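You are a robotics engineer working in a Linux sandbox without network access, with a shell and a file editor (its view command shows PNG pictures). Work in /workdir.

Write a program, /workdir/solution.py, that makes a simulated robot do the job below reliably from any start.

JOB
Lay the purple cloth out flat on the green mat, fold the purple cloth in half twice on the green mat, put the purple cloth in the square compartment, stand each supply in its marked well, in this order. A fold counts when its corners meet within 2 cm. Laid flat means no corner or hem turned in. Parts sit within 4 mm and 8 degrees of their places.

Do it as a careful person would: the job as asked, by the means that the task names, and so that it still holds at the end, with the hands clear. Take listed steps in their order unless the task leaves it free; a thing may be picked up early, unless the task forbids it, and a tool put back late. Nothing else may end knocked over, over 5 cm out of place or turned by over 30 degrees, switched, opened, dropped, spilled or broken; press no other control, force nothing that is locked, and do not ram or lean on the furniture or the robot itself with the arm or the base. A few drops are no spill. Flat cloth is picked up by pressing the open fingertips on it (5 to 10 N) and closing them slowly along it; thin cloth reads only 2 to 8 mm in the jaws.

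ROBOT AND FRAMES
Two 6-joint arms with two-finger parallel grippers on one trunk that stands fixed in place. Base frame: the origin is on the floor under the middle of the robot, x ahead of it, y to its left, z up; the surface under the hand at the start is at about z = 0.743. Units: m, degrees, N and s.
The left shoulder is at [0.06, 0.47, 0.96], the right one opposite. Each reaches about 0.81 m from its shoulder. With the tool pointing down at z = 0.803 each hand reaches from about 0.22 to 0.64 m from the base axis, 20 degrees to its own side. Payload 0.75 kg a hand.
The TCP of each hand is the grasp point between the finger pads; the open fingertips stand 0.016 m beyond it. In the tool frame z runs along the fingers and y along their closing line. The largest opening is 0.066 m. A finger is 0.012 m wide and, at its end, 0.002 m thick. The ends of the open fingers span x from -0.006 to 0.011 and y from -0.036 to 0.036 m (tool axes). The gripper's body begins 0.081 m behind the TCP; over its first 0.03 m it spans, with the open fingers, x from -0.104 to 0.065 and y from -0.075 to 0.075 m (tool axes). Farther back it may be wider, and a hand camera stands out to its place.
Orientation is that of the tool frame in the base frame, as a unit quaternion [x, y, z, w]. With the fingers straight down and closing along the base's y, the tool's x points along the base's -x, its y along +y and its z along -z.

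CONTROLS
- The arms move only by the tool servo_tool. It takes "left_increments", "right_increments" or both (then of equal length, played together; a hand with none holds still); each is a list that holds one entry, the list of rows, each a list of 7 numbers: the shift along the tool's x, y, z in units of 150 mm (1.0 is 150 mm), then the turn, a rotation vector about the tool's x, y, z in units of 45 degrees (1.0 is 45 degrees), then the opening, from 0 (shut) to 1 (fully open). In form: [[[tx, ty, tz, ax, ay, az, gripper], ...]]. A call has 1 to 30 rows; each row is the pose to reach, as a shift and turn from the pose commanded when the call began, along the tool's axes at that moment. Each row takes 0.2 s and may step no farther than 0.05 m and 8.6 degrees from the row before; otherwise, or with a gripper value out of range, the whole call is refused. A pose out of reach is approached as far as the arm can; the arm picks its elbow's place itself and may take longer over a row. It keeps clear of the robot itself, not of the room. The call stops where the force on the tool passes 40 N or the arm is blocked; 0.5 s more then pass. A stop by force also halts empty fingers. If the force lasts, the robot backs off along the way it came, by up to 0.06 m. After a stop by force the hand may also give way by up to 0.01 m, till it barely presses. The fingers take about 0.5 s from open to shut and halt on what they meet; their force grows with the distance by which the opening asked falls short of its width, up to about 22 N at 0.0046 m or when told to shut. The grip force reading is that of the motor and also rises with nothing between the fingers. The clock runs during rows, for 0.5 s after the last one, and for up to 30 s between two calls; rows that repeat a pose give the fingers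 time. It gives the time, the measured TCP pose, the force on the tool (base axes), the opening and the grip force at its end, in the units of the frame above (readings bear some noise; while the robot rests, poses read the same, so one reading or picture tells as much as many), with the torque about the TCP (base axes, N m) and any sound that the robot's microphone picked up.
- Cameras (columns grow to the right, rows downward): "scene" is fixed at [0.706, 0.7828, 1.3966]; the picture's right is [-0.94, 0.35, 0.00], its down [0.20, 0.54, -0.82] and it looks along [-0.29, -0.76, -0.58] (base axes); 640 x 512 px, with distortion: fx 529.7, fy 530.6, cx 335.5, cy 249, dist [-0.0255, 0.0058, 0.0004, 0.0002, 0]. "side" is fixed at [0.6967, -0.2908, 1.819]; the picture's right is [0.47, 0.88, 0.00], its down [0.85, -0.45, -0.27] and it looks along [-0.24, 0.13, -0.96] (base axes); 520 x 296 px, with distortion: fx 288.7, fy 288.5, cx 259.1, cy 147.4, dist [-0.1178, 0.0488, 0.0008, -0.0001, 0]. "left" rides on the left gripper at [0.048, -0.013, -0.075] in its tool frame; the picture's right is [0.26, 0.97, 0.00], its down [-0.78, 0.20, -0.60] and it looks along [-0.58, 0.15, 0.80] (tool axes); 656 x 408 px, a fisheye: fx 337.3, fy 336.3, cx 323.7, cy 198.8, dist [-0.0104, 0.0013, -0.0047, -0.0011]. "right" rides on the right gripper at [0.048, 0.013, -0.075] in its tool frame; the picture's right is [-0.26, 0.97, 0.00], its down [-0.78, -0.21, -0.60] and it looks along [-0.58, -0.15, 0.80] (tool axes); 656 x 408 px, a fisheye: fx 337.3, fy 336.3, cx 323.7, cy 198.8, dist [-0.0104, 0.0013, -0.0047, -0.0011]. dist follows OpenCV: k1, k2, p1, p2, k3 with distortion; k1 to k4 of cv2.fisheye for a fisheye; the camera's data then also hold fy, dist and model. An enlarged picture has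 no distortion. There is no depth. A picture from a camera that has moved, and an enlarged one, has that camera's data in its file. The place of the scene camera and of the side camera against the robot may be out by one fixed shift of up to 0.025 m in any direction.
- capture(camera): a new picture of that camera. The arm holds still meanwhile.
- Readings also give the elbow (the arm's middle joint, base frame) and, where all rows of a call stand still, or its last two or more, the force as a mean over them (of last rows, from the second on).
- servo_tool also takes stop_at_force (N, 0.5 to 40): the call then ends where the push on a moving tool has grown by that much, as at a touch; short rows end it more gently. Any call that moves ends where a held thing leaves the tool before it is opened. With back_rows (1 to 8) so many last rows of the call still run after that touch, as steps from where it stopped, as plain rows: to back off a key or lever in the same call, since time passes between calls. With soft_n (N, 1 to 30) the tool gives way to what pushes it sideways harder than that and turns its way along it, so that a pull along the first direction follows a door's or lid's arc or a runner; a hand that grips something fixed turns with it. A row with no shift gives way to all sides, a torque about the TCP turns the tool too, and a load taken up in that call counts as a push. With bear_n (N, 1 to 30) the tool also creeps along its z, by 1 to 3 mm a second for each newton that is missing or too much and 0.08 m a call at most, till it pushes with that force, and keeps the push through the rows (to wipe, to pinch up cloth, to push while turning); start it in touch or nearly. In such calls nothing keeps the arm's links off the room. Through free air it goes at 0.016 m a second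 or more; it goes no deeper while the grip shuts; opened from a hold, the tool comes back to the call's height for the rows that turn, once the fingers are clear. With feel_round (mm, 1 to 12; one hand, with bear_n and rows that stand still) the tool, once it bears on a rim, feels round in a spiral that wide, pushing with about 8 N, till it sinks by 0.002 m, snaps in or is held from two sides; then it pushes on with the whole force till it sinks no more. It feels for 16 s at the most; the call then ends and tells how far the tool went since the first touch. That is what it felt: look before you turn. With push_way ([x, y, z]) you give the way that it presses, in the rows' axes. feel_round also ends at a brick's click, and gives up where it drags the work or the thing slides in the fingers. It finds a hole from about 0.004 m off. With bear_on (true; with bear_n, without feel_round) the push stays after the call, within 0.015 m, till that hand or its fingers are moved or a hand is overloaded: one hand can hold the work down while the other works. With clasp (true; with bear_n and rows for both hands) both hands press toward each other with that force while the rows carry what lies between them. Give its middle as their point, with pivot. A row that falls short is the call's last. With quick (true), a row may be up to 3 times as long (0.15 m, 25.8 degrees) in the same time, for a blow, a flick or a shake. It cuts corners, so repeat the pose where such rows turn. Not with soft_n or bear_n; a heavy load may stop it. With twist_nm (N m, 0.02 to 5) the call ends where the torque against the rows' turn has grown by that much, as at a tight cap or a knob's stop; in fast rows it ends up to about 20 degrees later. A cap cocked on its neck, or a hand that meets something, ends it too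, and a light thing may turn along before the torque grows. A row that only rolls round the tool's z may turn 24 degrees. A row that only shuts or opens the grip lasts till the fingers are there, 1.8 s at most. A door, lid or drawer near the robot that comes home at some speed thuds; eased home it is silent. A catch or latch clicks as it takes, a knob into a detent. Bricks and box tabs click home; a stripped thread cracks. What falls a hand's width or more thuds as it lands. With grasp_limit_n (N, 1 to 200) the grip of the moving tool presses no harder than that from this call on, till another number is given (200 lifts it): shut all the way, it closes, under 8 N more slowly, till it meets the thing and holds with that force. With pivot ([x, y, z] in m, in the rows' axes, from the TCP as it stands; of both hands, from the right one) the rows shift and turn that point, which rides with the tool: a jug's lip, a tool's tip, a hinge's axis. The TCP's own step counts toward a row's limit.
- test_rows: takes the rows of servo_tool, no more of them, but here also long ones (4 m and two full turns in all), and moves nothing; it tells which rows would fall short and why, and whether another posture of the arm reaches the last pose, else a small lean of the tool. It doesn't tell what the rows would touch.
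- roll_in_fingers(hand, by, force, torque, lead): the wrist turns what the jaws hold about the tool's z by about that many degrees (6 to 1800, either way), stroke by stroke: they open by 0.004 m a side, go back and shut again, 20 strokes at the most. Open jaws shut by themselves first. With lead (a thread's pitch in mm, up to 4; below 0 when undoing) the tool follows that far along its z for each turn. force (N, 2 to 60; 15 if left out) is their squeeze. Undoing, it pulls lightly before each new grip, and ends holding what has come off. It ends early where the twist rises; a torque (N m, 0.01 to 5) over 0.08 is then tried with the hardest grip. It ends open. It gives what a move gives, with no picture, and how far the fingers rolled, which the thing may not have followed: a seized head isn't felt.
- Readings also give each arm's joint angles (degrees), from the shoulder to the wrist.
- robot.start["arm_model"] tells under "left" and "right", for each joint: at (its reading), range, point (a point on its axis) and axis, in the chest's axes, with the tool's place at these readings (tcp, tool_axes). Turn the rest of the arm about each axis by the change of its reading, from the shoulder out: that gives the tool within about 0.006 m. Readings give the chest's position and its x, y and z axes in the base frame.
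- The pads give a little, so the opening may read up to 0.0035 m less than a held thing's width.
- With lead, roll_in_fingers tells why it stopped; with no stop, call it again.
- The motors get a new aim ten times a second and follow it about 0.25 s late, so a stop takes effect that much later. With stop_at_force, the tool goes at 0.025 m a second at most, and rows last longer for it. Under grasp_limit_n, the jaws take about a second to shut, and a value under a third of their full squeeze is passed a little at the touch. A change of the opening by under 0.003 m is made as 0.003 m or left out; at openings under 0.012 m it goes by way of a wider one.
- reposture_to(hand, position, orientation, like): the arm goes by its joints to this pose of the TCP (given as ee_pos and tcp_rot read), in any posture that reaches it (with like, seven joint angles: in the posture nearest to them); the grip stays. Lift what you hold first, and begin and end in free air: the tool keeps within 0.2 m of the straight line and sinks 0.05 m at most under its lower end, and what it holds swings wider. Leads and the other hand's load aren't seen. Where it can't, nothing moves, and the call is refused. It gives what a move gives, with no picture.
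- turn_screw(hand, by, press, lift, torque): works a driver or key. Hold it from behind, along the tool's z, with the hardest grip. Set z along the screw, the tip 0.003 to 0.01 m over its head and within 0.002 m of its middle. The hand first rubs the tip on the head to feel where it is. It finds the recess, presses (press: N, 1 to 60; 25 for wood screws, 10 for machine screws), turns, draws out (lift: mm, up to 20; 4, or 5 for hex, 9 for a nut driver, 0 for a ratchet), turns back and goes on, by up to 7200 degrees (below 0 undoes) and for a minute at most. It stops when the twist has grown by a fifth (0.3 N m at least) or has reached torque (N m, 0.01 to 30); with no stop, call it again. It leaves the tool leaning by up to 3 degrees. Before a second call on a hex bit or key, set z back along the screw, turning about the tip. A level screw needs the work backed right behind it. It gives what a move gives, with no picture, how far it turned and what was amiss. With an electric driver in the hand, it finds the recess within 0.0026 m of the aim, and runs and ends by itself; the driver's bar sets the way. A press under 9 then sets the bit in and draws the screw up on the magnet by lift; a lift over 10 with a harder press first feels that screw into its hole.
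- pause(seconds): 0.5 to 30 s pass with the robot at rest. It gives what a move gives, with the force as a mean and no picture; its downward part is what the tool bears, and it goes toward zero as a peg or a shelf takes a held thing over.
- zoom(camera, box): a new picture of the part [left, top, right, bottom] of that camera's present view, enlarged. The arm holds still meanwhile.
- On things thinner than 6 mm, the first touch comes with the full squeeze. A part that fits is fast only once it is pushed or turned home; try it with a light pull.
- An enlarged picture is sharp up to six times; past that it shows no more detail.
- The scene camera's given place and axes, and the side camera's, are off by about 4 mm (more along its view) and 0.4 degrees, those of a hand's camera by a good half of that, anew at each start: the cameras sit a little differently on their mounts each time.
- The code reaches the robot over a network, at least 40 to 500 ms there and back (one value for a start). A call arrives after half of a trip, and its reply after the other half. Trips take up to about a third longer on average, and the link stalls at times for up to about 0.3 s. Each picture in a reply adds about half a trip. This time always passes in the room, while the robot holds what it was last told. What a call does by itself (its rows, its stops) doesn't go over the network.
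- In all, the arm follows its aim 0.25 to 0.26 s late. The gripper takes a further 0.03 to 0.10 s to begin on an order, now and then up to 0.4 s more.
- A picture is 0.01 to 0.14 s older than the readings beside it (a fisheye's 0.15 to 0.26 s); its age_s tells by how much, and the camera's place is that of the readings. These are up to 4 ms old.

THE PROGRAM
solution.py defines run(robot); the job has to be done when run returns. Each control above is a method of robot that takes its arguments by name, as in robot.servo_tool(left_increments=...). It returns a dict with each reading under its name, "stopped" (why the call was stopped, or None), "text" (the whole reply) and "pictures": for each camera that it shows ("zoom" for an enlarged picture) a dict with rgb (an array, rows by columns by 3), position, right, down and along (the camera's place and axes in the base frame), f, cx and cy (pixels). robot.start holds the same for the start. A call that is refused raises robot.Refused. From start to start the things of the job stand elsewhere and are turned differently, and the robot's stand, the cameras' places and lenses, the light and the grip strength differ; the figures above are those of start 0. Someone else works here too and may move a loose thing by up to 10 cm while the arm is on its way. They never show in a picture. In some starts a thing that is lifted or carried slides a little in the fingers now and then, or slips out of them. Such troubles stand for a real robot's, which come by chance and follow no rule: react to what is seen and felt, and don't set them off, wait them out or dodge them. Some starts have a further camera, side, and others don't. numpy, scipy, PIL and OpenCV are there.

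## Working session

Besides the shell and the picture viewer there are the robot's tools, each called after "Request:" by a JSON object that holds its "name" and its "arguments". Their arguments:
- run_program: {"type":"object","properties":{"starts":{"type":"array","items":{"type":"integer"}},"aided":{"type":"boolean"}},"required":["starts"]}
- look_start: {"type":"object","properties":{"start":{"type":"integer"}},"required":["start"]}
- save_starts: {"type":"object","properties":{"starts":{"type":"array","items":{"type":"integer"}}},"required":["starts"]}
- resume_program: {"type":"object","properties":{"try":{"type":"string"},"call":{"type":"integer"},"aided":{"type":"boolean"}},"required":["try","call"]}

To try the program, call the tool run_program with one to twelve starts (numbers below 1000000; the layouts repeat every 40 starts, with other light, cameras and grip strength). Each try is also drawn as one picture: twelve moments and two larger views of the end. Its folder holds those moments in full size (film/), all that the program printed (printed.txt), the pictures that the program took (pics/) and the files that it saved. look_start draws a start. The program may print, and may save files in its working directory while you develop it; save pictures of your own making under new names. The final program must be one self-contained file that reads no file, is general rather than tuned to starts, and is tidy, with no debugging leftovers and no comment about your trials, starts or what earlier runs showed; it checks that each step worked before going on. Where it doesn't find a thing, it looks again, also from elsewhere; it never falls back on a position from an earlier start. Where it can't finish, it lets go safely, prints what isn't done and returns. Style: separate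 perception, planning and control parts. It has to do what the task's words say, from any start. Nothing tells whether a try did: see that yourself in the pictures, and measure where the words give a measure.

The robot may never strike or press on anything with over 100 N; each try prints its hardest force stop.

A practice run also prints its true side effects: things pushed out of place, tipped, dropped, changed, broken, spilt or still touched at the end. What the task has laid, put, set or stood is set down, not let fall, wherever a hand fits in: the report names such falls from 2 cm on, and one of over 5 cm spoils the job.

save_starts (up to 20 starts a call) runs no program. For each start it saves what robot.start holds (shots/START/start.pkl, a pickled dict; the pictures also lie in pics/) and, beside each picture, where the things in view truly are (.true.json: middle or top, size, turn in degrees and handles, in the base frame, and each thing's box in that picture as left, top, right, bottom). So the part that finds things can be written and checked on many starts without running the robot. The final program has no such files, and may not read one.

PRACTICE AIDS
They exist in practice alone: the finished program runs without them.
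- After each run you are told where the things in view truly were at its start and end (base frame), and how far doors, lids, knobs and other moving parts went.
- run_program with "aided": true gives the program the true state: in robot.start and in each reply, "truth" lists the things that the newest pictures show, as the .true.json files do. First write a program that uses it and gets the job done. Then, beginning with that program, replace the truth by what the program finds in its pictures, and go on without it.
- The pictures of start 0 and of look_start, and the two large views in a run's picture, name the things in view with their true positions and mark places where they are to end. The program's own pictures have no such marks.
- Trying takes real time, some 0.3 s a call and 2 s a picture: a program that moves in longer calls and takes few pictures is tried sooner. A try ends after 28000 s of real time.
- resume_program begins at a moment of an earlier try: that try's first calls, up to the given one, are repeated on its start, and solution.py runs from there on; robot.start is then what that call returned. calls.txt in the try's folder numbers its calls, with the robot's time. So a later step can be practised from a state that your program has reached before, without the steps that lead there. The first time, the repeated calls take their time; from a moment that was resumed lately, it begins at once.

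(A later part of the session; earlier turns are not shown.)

```bash
cd /workdir/dev; ls; wc -l src/*.py harness.py common.py e15.py; cat e15.py; cat common.py
```

```text
build.sh
common.py
dry.py
e15.py
fz.py
harness.py
lg.sh
lib.py
off.py
old
res.sh
seq2.py
src
tr.py
vm.py
  135 src/10_geometry.py
  250 src/20_view.py
  141 src/30_cloth_view.py
  143 src/40_arm.py
  157 src/50_cloth_plan.py
  211 src/60_rig.py
   77 src/70_calibrate.py
  300 src/75_cloth_moves.py
   93 harness.py
   25 common.py
   38 e15.py
 1570 total
DEADLINE = 2700
def experiment(robot):
    n = start_number(); rng = np.random.default_rng(n); rig = Rig(robot); park(rig); SPY.mat = mat = locate_mat(rig); calibrate_arms(rig, mat); park(rig); checkpoint(rig, "cal")
    for bite in (0.022, 0.03, 0.038, 0.03):
        if fetch_heap(rig, mat, bite): break
    shape = lay_flat(rig, mat)
    if shape is None: return
    checkpoint(rig, "flat"); curl = n % 2
    if curl:
        q = shape.quadrangle(); o = end_options(rig.arms["right"], q[2], q[1], across(unit(q[2] - q[1])), 0.02); nips = {"right": o[0][1]}; hold = take(rig, nips, shape)
        travel(rig, [moved(hold, UP * 0.005 - nips["right"].way * 0.006)], pace=0.02); rig.grip(["right"], 0.016); park(rig); shape = survey(rig, mat); draw(shape, {}, "curled"); report("RES curled")
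    for _ in range(3):
        if first_fold(rig, shape, mat): break
        shape = survey(rig, mat)
    shape = survey(rig, mat); draw(shape, {}, "F1"); checkpoint(rig, "F1"); say("RES fold1", pairs(), mm(shape.sides()), mm(shape.quadrangle() - mat[:2]))
    if not curl:
        for spot in range(4):
            q = shape.quadrangle(); FINGER_STEP[2] = rng.choice([0.0, 0.0006, 0.0012, 0.0018]); force = rng.choice([7.0, 15.0]); nips = {}
            for h, a, b, s in ((("left", 3, 0, 0.02), ("right", 2, 3, 0.06)), (("left", 3, 0, 0.075), ("right", 2, 1, 0.085)), (("left", 3, 2, 0.06),), (("right", 2, 3, 0.115),))[spot]:
                inward = across(unit(q[b] - q[a])) * (1 if (b - a) % 4 == 1 else -1); nips[h] = end_options(rig.arms[h], q[a], q[b], inward, s, bite=rng.choice([0.018, 0.023]), layers=2)
            nips = best_pair(rig.arms, list(nips.values())) if len(nips) == 2 else {h: o[0][1] for h, o in nips.items()}
            if not nips: continue
            hold = take(rig, nips, shape, force)
            for h in hold: say("RES trial", h, spot, "step", FINGER_STEP[2], "F", force, "bite", mm(nips[h].bite), "gap", rig.gap(h), "behind", left_behind(between(rig, h, "T%s%d_%d_%d" % (h[0], FINGER_STEP[2] * 1e4, force, nips[h].bite * 1000)), hold[h][:3, 3], nips[h].way))
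            put_back(rig, hold, nips); park(rig); shape = survey(rig, mat)
        say("RES after trials", pairs())
    for step, force in ((0.001, 12.0), (0.0016, 9.0), (0.0004, 12.0), (0.0012, 16.0), (0.001, 7.0)):
        FINGER_STEP[2] = step; nips = second_nips(rig, shape)
        if not nips: say("RES no nips"); return
        hold = take(rig, nips, shape, force); z = np.sort(true_corners()[:, 2])[2] - rig.place("right")[2]
        say("RES second", step, force, "z", mm(z), "behind", [left_behind(between(rig, h, "S%s%d" % (h[0], z * 1000)), hold[h][:3, 3], nips[h].way) for h in HANDS])
        if holding(rig, hold) and z > -0.008: break
        put_back(rig, hold, nips); park(rig); shape = survey(rig, mat)
    else: return
    q = shape.quadrangle(); way = at_height(unit(q[0] + q[3] - q[1] - q[2]), 0); end = at_height((q[0] + q[3]) / 2, MAT_Z); hem = end - way * (end[1] - mat[1] - 0.03) / way[1]
    fold_over(rig, hold, way, hem, {"right": 0.02}, 2); shape = survey(rig, mat); draw(shape, {}, "F2"); cs = true_corners(); cs = cs[cs[:, 2].argsort()]; checkpoint(rig, "F2")
    say("RES fold2", spread_of(cs), mm(cs - at_height(cs.mean(0), MAT_Z)), mm(shape.sides())); closeup(rig, at_height(shape.centre, MAT_Z), "F2close", 0.09)
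    carry_box(rig, mat, shape)
def spread_of(cs): return mm(length(cs[:, None, :2] - cs[:, :2]).max())
def between(rig, h, name):
    v = rig.look(h); cv2.imwrite("d_%03d_%s.png" % (SPY.n, name), np.clip(v.rgb[:240, 170:490, ::-1] * 1.3, 0, 255).astype(np.uint8)); return v
def pairs():
    cs = true_corners(); p = min(([(0, 1), (2, 3)], [(0, 3), (1, 2)]), key=lambda p: sum(length(cs[a] - cs[b]) for a, b in p))
    return [mm((cs[a] - cs[b]) * np.sign(cs[a, 2] - cs[b, 2] + 1e-9)) for a, b in sorted(p, key=lambda k: -cs[k[0], 1])]
def left_behind(view, point, way):
    cloth, hidden = cloth_masks(view); side = np.cross(way, UP)
    pts = np.array([at_height(point - way * s + side * l, MAT_Z + 0.002) for s in (0.002, 0.005, 0.008) for l in (-0.008, 0, 0.008)]); px = view.project(pts)
    return round(float(sample(cloth, px).mean()), 2)
def second_nips(rig, shape, bite=0.021, inset=0.02):
    q = shape.quadrangle(); inward = across(unit(q[2] - q[1]))
    right = [o for o in end_options(rig.arms["right"], q[2], q[1], inward, inset, bite=bite, layers=2) if o[0] < 0.3]
    for tilt in (26, 32, 38):
        nips = best_pair(rig.arms, [end_options(rig.arms["left"], q[1], q[2], inward, 0.018, bite=0.021, layers=2, least_tilt=tilt), right], 0.006)
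        if nips: return nips
def carry_box(rig, mat, shape):
    q = shape.quadrangle(); inward = across(unit(q[2] - q[1])); box = true(SPY.truth["square compartment"]["top"]); box[2] = MAT_Z
    nips = {"right": nip_options(rig.arms["right"], at_height((q[1] + q[2]) / 2, MAT_Z), inward, 0.03, 2)[0][1]}
    hold = pick_up(rig, nips, shape)
    if not hold: return
    yaw = 90 * round((yaw_and_lean(hold["right"][:3, :3])[0] + 90 - bearing(inward)) / 90)
    legs = [{"right": pose(at_height(xy, MAT_Z + hz), tool_axes(yaw))} for xy, hz in (([box[0], -0.25], 0.06), (box + [0, -0.06, 0], 0.05), (box + [0, -0.08, 0], 0.03), (box + [0, -0.072, 0], 0.014))]
    travel(rig, legs, pace=0.025); rig.grip(["right"], [0.03] * 2); park(rig, ["right"])
    draw(survey(rig, box, 0.16, ["right"]), {}, "box"); say("RES box", spread_of(true_corners()), mm(true(SPY.truth["purple cloth"]["centre"]) - box), mm(true_corners() - box))
```

Request:
{"name": "run_program", "arguments": {"starts": [0,1,2,3,4,5,6,8,9,10,13,15], "aided": true}}

```text
start 0: the program ran to its end; ended at 526 s after 328 calls; force stops 0; side effects: none; picture: runs/022_start0/film.png
truly, at the start (base frame, m): purple cloth middle [0.605, 0.352, 0.762], its own corners [[0.504, 0.399, 0.741], [0.586, 0.323, 0.741], [0.605, 0.249, 0.741], [0.646, 0.43, 0.741]], 18% lying open; green mat top [0.525, -0.04, 0.743], turned -90.0 degrees; square compartment top [0.552, -0.395, 0.745], turned -90.0 degrees; small foam ball middle [0.478, 0.426, 0.762], turned 7.0 degrees; small glue pot middle [0.48, 0.291, 0.761], turned -96.0 degrees; blue pin tube middle [0.483, 0.227, 0.764], turned -100.0 degrees; red ribbon roll middle [0.353, 0.324, 0.755], turned 89.0 degrees; gold thread bobbin middle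 [0.35, 0.438, 0.76], turned -61.0 degrees; wooden kit case middle [0.51, -0.395, 0.752], turned -90.0 degrees
truly, at the end (base frame, m): purple cloth middle [0.516, -0.029, 0.745], its own corners [[0.659, -0.193, 0.744], [0.381, -0.18, 0.753], [0.347, 0.133, 0.744], [0.676, 0.126, 0.744]], 92% lying open; green mat top [0.525, -0.04, 0.743], turned -90.0 degrees; square compartment top [0.552, -0.395, 0.745], turned -90.0 degrees; small foam ball middle [0.478, 0.426, 0.762], turned 7.0 degrees; small glue pot middle [0.48, 0.291, 0.761], turned -96.0 degrees; blue pin tube middle [0.483, 0.227, 0.764], turned -100.0 degrees; red ribbon roll middle [0.353, 0.324, 0.755], turned 89.0 degrees; gold thread bobbin middle [0.35, 0.438, 0.76], turned -61.0 degrees; wooden kit case middle [0.51, -0.395, 0.752], turned -90.0 degrees

start 1: the program ran to its end; ended at 285 s after 205 calls; force stops 0; side effects: none; picture: runs/022_start1/film.png
truly, at the start (base frame, m): purple cloth middle [0.511, 0.307, 0.759], its own corners [[0.429, 0.35, 0.741], [0.479, 0.272, 0.741], [0.472, 0.205, 0.741], [0.633, 0.333, 0.743]], 22% lying open; green mat top [0.425, -0.04, 0.743], turned -90.0 degrees; square compartment top [0.452, -0.395, 0.745], turned -90.0 degrees; small foam ball middle [0.295, 0.341, 0.762], turned 97.0 degrees; small glue pot middle [0.466, 0.413, 0.761], turned -123.0 degrees; blue pin tube middle [0.356, 0.336, 0.764], turned 62.0 degrees; red ribbon roll middle [0.268, 0.268, 0.755], turned 174.0 degrees; gold thread bobbin middle [0.28, 0.205, 0.76], turned 173.0 degrees
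truly, at the end (base frame, m): purple cloth middle [0.451, -0.412, 0.75], its own corners [[0.518, -0.32, 0.753], [0.505, -0.336, 0.752], [0.528, -0.323, 0.749], [0.531, -0.327, 0.749]], 26% lying open; green mat top [0.425, -0.04, 0.743], turned -90.0 degrees; square compartment top [0.452, -0.395, 0.745], turned -90.0 degrees; small foam ball middle [0.295, 0.341, 0.762], turned 97.0 degrees; small glue pot middle [0.466, 0.413, 0.761], turned -123.0 degrees; blue pin tube middle [0.356, 0.336, 0.764], turned 62.0 degrees; red ribbon roll middle [0.268, 0.268, 0.755], turned 174.0 degrees; gold thread bobbin middle [0.219, 0.204, 0.752], turned 95.0 degrees; wooden kit case middle [0.41, -0.395, 0.752], turned -90.0 degrees

start 2: the program ran to its end; ended at 360 s after 273 calls; force stops 0; side effects: none; picture: runs/022_start2/film.png
truly, at the start (base frame, m): purple cloth middle [0.493, 0.319, 0.762], its own corners [[0.431, 0.41, 0.741], [0.456, 0.295, 0.741], [0.454, 0.218, 0.741], [0.588, 0.375, 0.741]], 21% lying open; green mat top [0.425, -0.04, 0.743], turned -90.0 degrees; square compartment top [0.452, -0.395, 0.745], turned -90.0 degrees; small foam ball middle [0.318, 0.416, 0.762], turned -176.0 degrees; small glue pot middle [0.283, 0.287, 0.761], turned -179.0 degrees; blue pin tube middle [0.38, 0.317, 0.764], turned 25.0 degrees; red ribbon roll middle [0.393, 0.388, 0.755], turned -64.0 degrees; gold thread bobbin middle [0.263, 0.233, 0.76], turned 78.0 degrees
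truly, at the end (base frame, m): purple cloth middle [0.419, -0.07, 0.746], its own corners [[0.435, -0.251, 0.744], [0.53, 0.074, 0.744], [0.55, 0.054, 0.758], [0.461, -0.253, 0.745]], 52% lying open; green mat top [0.425, -0.04, 0.743], turned -90.0 degrees; square compartment top [0.452, -0.395, 0.745], turned -90.0 degrees; small foam ball middle [0.318, 0.416, 0.762], turned -176.0 degrees; small glue pot middle [0.283, 0.287, 0.761], turned -179.0 degrees; blue pin tube middle [0.38, 0.317, 0.764], turned 25.0 degrees; red ribbon roll middle [0.393, 0.388, 0.755], turned -64.0 degrees; gold thread bobbin middle [0.263, 0.233, 0.76], turned 78.0 degrees; wooden kit case middle [0.41, -0.395, 0.752], turned -90.0 degrees

start 3: the program ran to its end; ended at 298 s after 201 calls; force stops 0; side effects: none; picture: runs/022_start3/film.png
truly, at the start (base frame, m): purple cloth middle [0.518, 0.305, 0.76], its own corners [[0.438, 0.366, 0.741], [0.491, 0.267, 0.741], [0.502, 0.184, 0.741], [0.623, 0.32, 0.742]], 21% lying open; green mat top [0.425, -0.04, 0.743], turned -90.0 degrees; square compartment top [0.452, -0.395, 0.745], turned -90.0 degrees; small foam ball middle [0.309, 0.388, 0.762], turned 131.0 degrees; small glue pot middle [0.326, 0.229, 0.761], turned -176.0 degrees; blue pin tube middle [0.395, 0.439, 0.764], turned -85.0 degrees; red ribbon roll middle [0.321, 0.311, 0.755], turned -90.0 degrees; gold thread bobbin middle [0.375, 0.328, 0.76], turned -111.0 degrees; wooden kit case middle [0.41, -0.395, 0.752], turned -90.0 degrees
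truly, at the end (base frame, m): purple cloth middle [0.459, -0.41, 0.75], its own corners [[0.556, -0.352, 0.751], [0.523, -0.321, 0.746], [0.538, -0.326, 0.751], [0.542, -0.33, 0.748]], 27% lying open; green mat top [0.425, -0.04, 0.743], turned -90.0 degrees; square compartment top [0.452, -0.395, 0.745], turned -90.0 degrees; small foam ball middle [0.309, 0.388, 0.762], turned 131.0 degrees; small glue pot middle [0.326, 0.229, 0.761], turned -176.0 degrees; blue pin tube middle [0.395, 0.439, 0.764], turned -85.0 degrees; red ribbon roll middle [0.321, 0.311, 0.755], turned -90.0 degrees; gold thread bobbin middle [0.375, 0.328, 0.76], turned -111.0 degrees; wooden kit case middle [0.41, -0.395, 0.752], turned -90.0 degrees

start 4: the program ran to its end; ended at 546 s after 312 calls; force stops 0; side effects: none; picture: runs/022_start4/film.png
truly, at the start (base frame, m): purple cloth middle [0.533, 0.323, 0.762], its own corners [[0.449, 0.377, 0.741], [0.502, 0.286, 0.741], [0.503, 0.214, 0.741], [0.653, 0.369, 0.743]], 21% lying open; green mat top [0.475, -0.04, 0.743], turned -90.0 degrees; square compartment top [0.502, -0.395, 0.745], turned -90.0 degrees; small foam ball middle [0.43, 0.313, 0.762], turned -84.0 degrees; small glue pot middle [0.328, 0.225, 0.761], turned -143.0 degrees; blue pin tube middle [0.412, 0.246, 0.764], turned 143.0 degrees; red ribbon roll middle [0.308, 0.42, 0.755], turned -12.0 degrees; gold thread bobbin middle [0.37, 0.315, 0.76], turned 8.0 degrees
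truly, at the end (base frame, m): purple cloth middle [0.455, -0.015, 0.745], its own corners [[0.615, 0.156, 0.754], [0.608, -0.156, 0.744], [0.291, -0.186, 0.746], [0.284, 0.145, 0.744]], 98% lying open; green mat top [0.475, -0.04, 0.743], turned -90.0 degrees; square compartment top [0.502, -0.395, 0.745], turned -90.0 degrees; small foam ball middle [0.43, 0.313, 0.762], turned -84.0 degrees; small glue pot middle [0.328, 0.225, 0.761], turned -143.0 degrees; blue pin tube middle [0.412, 0.246, 0.764], turned 143.0 degrees; red ribbon roll middle [0.308, 0.42, 0.755], turned -12.0 degrees; gold thread bobbin middle [0.37, 0.315, 0.76], turned 8.0 degrees; wooden kit case middle [0.46, -0.395, 0.752], turned -90.0 degrees

start 5: the program ran to its end; ended at 461 s after 282 calls; force stops 0; side effects: none; picture: runs/022_start5/film.png
truly, at the start (base frame, m): purple cloth middle [0.469, 0.286, 0.763], its own corners [[0.389, 0.356, 0.741], [0.44, 0.255, 0.741], [0.431, 0.181, 0.741], [0.537, 0.352, 0.741]], 20% lying open; green mat top [0.375, -0.04, 0.743], turned -90.0 degrees; square compartment top [0.402, -0.395, 0.745], turned -90.0 degrees; small foam ball middle [0.405, 0.425, 0.762], turned 96.0 degrees; small glue pot middle [0.32, 0.236, 0.761], turned -145.0 degrees; blue pin tube middle [0.337, 0.332, 0.764], turned 37.0 degrees; red ribbon roll middle [0.239, 0.245, 0.755], turned -146.0 degrees; gold thread bobbin middle [0.234, 0.366, 0.76], turned 34.0 degrees
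truly, at the end (base frame, m): purple cloth middle [0.405, -0.022, 0.745], its own corners [[0.567, -0.186, 0.756], [0.564, 0.136, 0.744], [0.237, 0.147, 0.747], [0.243, -0.182, 0.749]], 97% lying open; green mat top [0.375, -0.04, 0.743], turned -90.0 degrees; square compartment top [0.402, -0.395, 0.745], turned -90.0 degrees; small foam ball middle [0.405, 0.425, 0.762], turned 96.0 degrees; small glue pot middle [0.32, 0.236, 0.761], turned -145.0 degrees; blue pin tube middle [0.337, 0.332, 0.764], turned 37.0 degrees; red ribbon roll middle [0.239, 0.245, 0.755], turned -146.0 degrees; gold thread bobbin middle [0.234, 0.366, 0.76], turned 34.0 degrees; wooden kit case middle [0.36, -0.395, 0.752], turned -90.0 degrees

start 6: the program ran to its end; ended at 415 s after 300 calls; force stops 0; side effects: none; picture: runs/022_start6/film.png
truly, at the start (base frame, m): purple cloth middle [0.525, 0.302, 0.763], its own corners [[0.456, 0.383, 0.741], [0.485, 0.268, 0.741], [0.479, 0.192, 0.741], [0.649, 0.363, 0.742]], 26% lying open; green mat top [0.425, -0.04, 0.743], turned -90.0 degrees; square compartment top [0.452, -0.395, 0.745], turned -90.0 degrees; small foam ball middle [0.334, 0.355, 0.762], turned 18.0 degrees; small glue pot middle [0.307, 0.288, 0.761], turned 159.0 degrees; blue pin tube middle [0.347, 0.22, 0.764], turned -168.0 degrees; red ribbon roll middle [0.42, 0.46, 0.755], turned 156.0 degrees; gold thread bobbin middle [0.366, 0.291, 0.76], turned -18.0 degrees; wooden kit case middle [0.41, -0.395, 0.752], turned -90.0 degrees
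truly, at the end (base frame, m): purple cloth middle [0.46, -0.404, 0.751], its own corners [[0.533, -0.314, 0.756], [0.531, -0.316, 0.754], [0.54, -0.315, 0.747], [0.523, -0.365, 0.769]], 25% lying open; green mat top [0.425, -0.04, 0.743], turned -90.0 degrees; square compartment top [0.452, -0.395, 0.745], turned -90.0 degrees; small foam ball middle [0.334, 0.355, 0.762], turned 18.0 degrees; small glue pot middle [0.307, 0.288, 0.761], turned 159.0 degrees; blue pin tube middle [0.347, 0.22, 0.764], turned -168.0 degrees; red ribbon roll middle [0.42, 0.46, 0.755], turned 156.0 degrees; gold thread bobbin middle [0.366, 0.291, 0.76], turned -18.0 degrees; wooden kit case middle [0.41, -0.395, 0.752], turned -90.0 degrees

start 8: the program ran to its end; ended at 256 s after 164 calls; force stops 0; side effects: none; picture: runs/022_start8/film.png
truly, at the start (base frame, m): purple cloth middle [0.662, 0.312, 0.761], its own corners [[0.601, 0.4, 0.741], [0.57, 0.289, 0.741], [0.581, 0.257, 0.742], [0.705, 0.332, 0.78]], 20% lying open; green mat top [0.525, -0.04, 0.743], turned -90.0 degrees; square compartment top [0.552, -0.395, 0.745], turned -90.0 degrees; small foam ball middle [0.385, 0.367, 0.762], turned -76.0 degrees; small glue pot middle [0.381, 0.285, 0.761], turned -175.0 degrees; blue pin tube middle [0.443, 0.372, 0.764], turned 106.0 degrees; red ribbon roll middle [0.349, 0.22, 0.755], turned -3.0 degrees; gold thread bobbin middle [0.491, 0.227, 0.76], turned 126.0 degrees
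truly, at the end (base frame, m): purple cloth middle [0.495, -0.045, 0.746], its own corners [[0.553, -0.222, 0.744], [0.568, -0.196, 0.746], [0.592, 0.108, 0.748], [0.588, 0.11, 0.744]], 49% lying open; green mat top [0.525, -0.04, 0.743], turned -90.0 degrees; square compartment top [0.552, -0.395, 0.745], turned -90.0 degrees; small foam ball middle [0.385, 0.367, 0.762], turned -76.0 degrees; small glue pot middle [0.381, 0.285, 0.761], turned -175.0 degrees; blue pin tube middle [0.443, 0.372, 0.764], turned 106.0 degrees; red ribbon roll middle [0.349, 0.22, 0.755], turned -3.0 degrees; gold thread bobbin middle [0.491, 0.227, 0.76], turned 126.0 degrees; wooden kit case middle [0.51, -0.395, 0.752], turned -90.0 degrees

start 9: the program ran to its end; ended at 491 s after 317 calls; force stops 0; side effects: none; picture: runs/022_start9/film.png
truly, at the start (base frame, m): purple cloth middle [0.543, 0.315, 0.764], its own corners [[0.48, 0.409, 0.741], [0.48, 0.29, 0.741], [0.474, 0.235, 0.743], [0.617, 0.385, 0.747]], 20% lying open; green mat top [0.425, -0.04, 0.743], turned -90.0 degrees; square compartment top [0.452, -0.395, 0.745], turned -90.0 degrees; small foam ball middle [0.387, 0.381, 0.762], turned -85.0 degrees; small glue pot middle [0.262, 0.223, 0.761], turned 122.0 degrees; blue pin tube middle [0.279, 0.403, 0.764], turned -134.0 degrees; red ribbon roll middle [0.391, 0.236, 0.755], turned 4.0 degrees; gold thread bobbin middle [0.299, 0.287, 0.76], turned -27.0 degrees
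truly, at the end (base frame, m): purple cloth middle [0.45, -0.021, 0.745], its own corners [[0.32, -0.184, 0.753], [0.32, 0.135, 0.757], [0.616, 0.144, 0.748], [0.606, -0.188, 0.744]], 92% lying open; green mat top [0.425, -0.04, 0.743], turned -90.0 degrees; square compartment top [0.452, -0.395, 0.745], turned -90.0 degrees; small foam ball middle [0.387, 0.381, 0.762], turned -85.0 degrees; small glue pot middle [0.262, 0.223, 0.761], turned 122.0 degrees; blue pin tube middle [0.279, 0.403, 0.764], turned -134.0 degrees; red ribbon roll middle [0.391, 0.236, 0.755], turned 4.0 degrees; gold thread bobbin middle [0.299, 0.287, 0.76], turned -27.0 degrees; wooden kit case middle [0.41, -0.395, 0.752], turned -90.0 degrees

start 10: the program ran to its end; ended at 484 s after 297 calls; force stops 0; side effects: none; picture: runs/022_start10/film.png
truly, at the start (base frame, m): purple cloth middle [0.503, 0.325, 0.763], its own corners [[0.413, 0.382, 0.741], [0.476, 0.288, 0.741], [0.489, 0.209, 0.741], [0.575, 0.387, 0.741]], 20% lying open; green mat top [0.425, -0.04, 0.743], turned -90.0 degrees; square compartment top [0.452, -0.395, 0.745], turned -90.0 degrees; small foam ball middle [0.294, 0.489, 0.762], turned -121.0 degrees; small glue pot middle [0.397, 0.433, 0.761], turned 137.0 degrees; blue pin tube middle [0.301, 0.234, 0.764], turned -55.0 degrees; red ribbon roll middle [0.364, 0.298, 0.755], turned 152.0 degrees; gold thread bobbin middle [0.402, 0.219, 0.76], turned 17.0 degrees; wooden kit case middle [0.41, -0.395, 0.752], turned -90.0 degrees
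truly, at the end (base frame, m): purple cloth middle [0.449, -0.027, 0.746], its own corners [[0.517, -0.195, 0.751], [0.533, 0.136, 0.749], [0.538, 0.133, 0.75], [0.519, -0.178, 0.746]], 50% lying open; green mat top [0.425, -0.04, 0.743], turned -90.0 degrees; square compartment top [0.452, -0.395, 0.745], turned -90.0 degrees; small foam ball middle [0.294, 0.489, 0.762], turned -121.0 degrees; small glue pot middle [0.397, 0.433, 0.761], turned 137.0 degrees; blue pin tube middle [0.301, 0.234, 0.764], turned -55.0 degrees; red ribbon roll middle [0.364, 0.298, 0.755], turned 152.0 degrees; gold thread bobbin middle [0.402, 0.219, 0.76], turned 17.0 degrees; wooden kit case middle [0.41, -0.395, 0.752], turned -90.0 degrees

start 13: the program ran to its end; ended at 554 s after 338 calls; force stops 0; side effects: none; picture: runs/022_start13/film.png
truly, at the start (base frame, m): purple cloth middle [0.631, 0.321, 0.764], its own corners [[0.537, 0.343, 0.741], [0.603, 0.273, 0.741], [0.602, 0.213, 0.741], [0.624, 0.372, 0.797]], 21% lying open; green mat top [0.525, -0.04, 0.743], turned -90.0 degrees; square compartment top [0.552, -0.395, 0.745], turned -90.0 degrees; small foam ball middle [0.424, 0.265, 0.762], turned -153.0 degrees; small glue pot middle [0.358, 0.413, 0.761], turned -144.0 degrees; blue pin tube middle [0.356, 0.215, 0.764], turned -71.0 degrees; red ribbon roll middle [0.538, 0.43, 0.755], turned 133.0 degrees; gold thread bobbin middle [0.459, 0.326, 0.76], turned -76.0 degrees; wooden kit case middle [0.51, -0.395, 0.752], turned -90.0 degrees
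truly, at the end (base frame, m): purple cloth middle [0.472, -0.005, 0.744], its own corners [[0.315, -0.173, 0.741], [0.324, 0.126, 0.751], [0.625, 0.171, 0.75], [0.646, -0.162, 0.748]], 98% lying open; green mat top [0.525, -0.04, 0.743], turned -90.0 degrees; square compartment top [0.552, -0.395, 0.745], turned -90.0 degrees; small foam ball middle [0.424, 0.265, 0.762], turned -153.0 degrees; small glue pot middle [0.358, 0.413, 0.761], turned -144.0 degrees; blue pin tube middle [0.356, 0.215, 0.764], turned -71.0 degrees; red ribbon roll middle [0.538, 0.43, 0.755], turned 133.0 degrees; gold thread bobbin middle [0.459, 0.326, 0.76], turned -76.0 degrees; wooden kit case middle [0.51, -0.395, 0.752], turned -90.0 degrees

start 15: the program ran to its end; ended at 327 s after 230 calls; force stops 0; side effects: none; picture: runs/022_start15/film.png
truly, at the start (base frame, m): purple cloth middle [0.577, 0.342, 0.762], its own corners [[0.468, 0.367, 0.741], [0.544, 0.296, 0.741], [0.546, 0.214, 0.741], [0.687, 0.444, 0.742]], 26% lying open; green mat top [0.475, -0.04, 0.743], turned -90.0 degrees; square compartment top [0.502, -0.395, 0.745], turned -90.0 degrees; small foam ball middle [0.419, 0.29, 0.762], turned -122.0 degrees; small glue pot middle [0.307, 0.323, 0.761], turned -1.0 degrees; blue pin tube middle [0.525, 0.445, 0.764], turned 122.0 degrees; red ribbon roll middle [0.329, 0.381, 0.755], turned 162.0 degrees; gold thread bobbin middle [0.338, 0.247, 0.76], turned 177.0 degrees; wooden kit case middle [0.46, -0.395, 0.752], turned -90.0 degrees
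truly, at the end (base frame, m): purple cloth middle [0.498, -0.402, 0.75], its own corners [[0.581, -0.33, 0.756], [0.568, -0.313, 0.755], [0.569, -0.314, 0.749], [0.57, -0.315, 0.746]], 25% lying open; green mat top [0.475, -0.04, 0.743], turned -90.0 degrees; square compartment top [0.502, -0.395, 0.745], turned -90.0 degrees; small foam ball middle [0.419, 0.29, 0.762], turned -122.0 degrees; small glue pot middle [0.307, 0.323, 0.761], turned -1.0 degrees; blue pin tube middle [0.525, 0.445, 0.764], turned 122.0 degrees; red ribbon roll middle [0.329, 0.381, 0.755], turned 162.0 degrees; gold thread bobbin middle [0.338, 0.247, 0.76], turned 177.0 degrees; wooden kit case middle [0.46, -0.395, 0.752], turned -90.0 degrees
```

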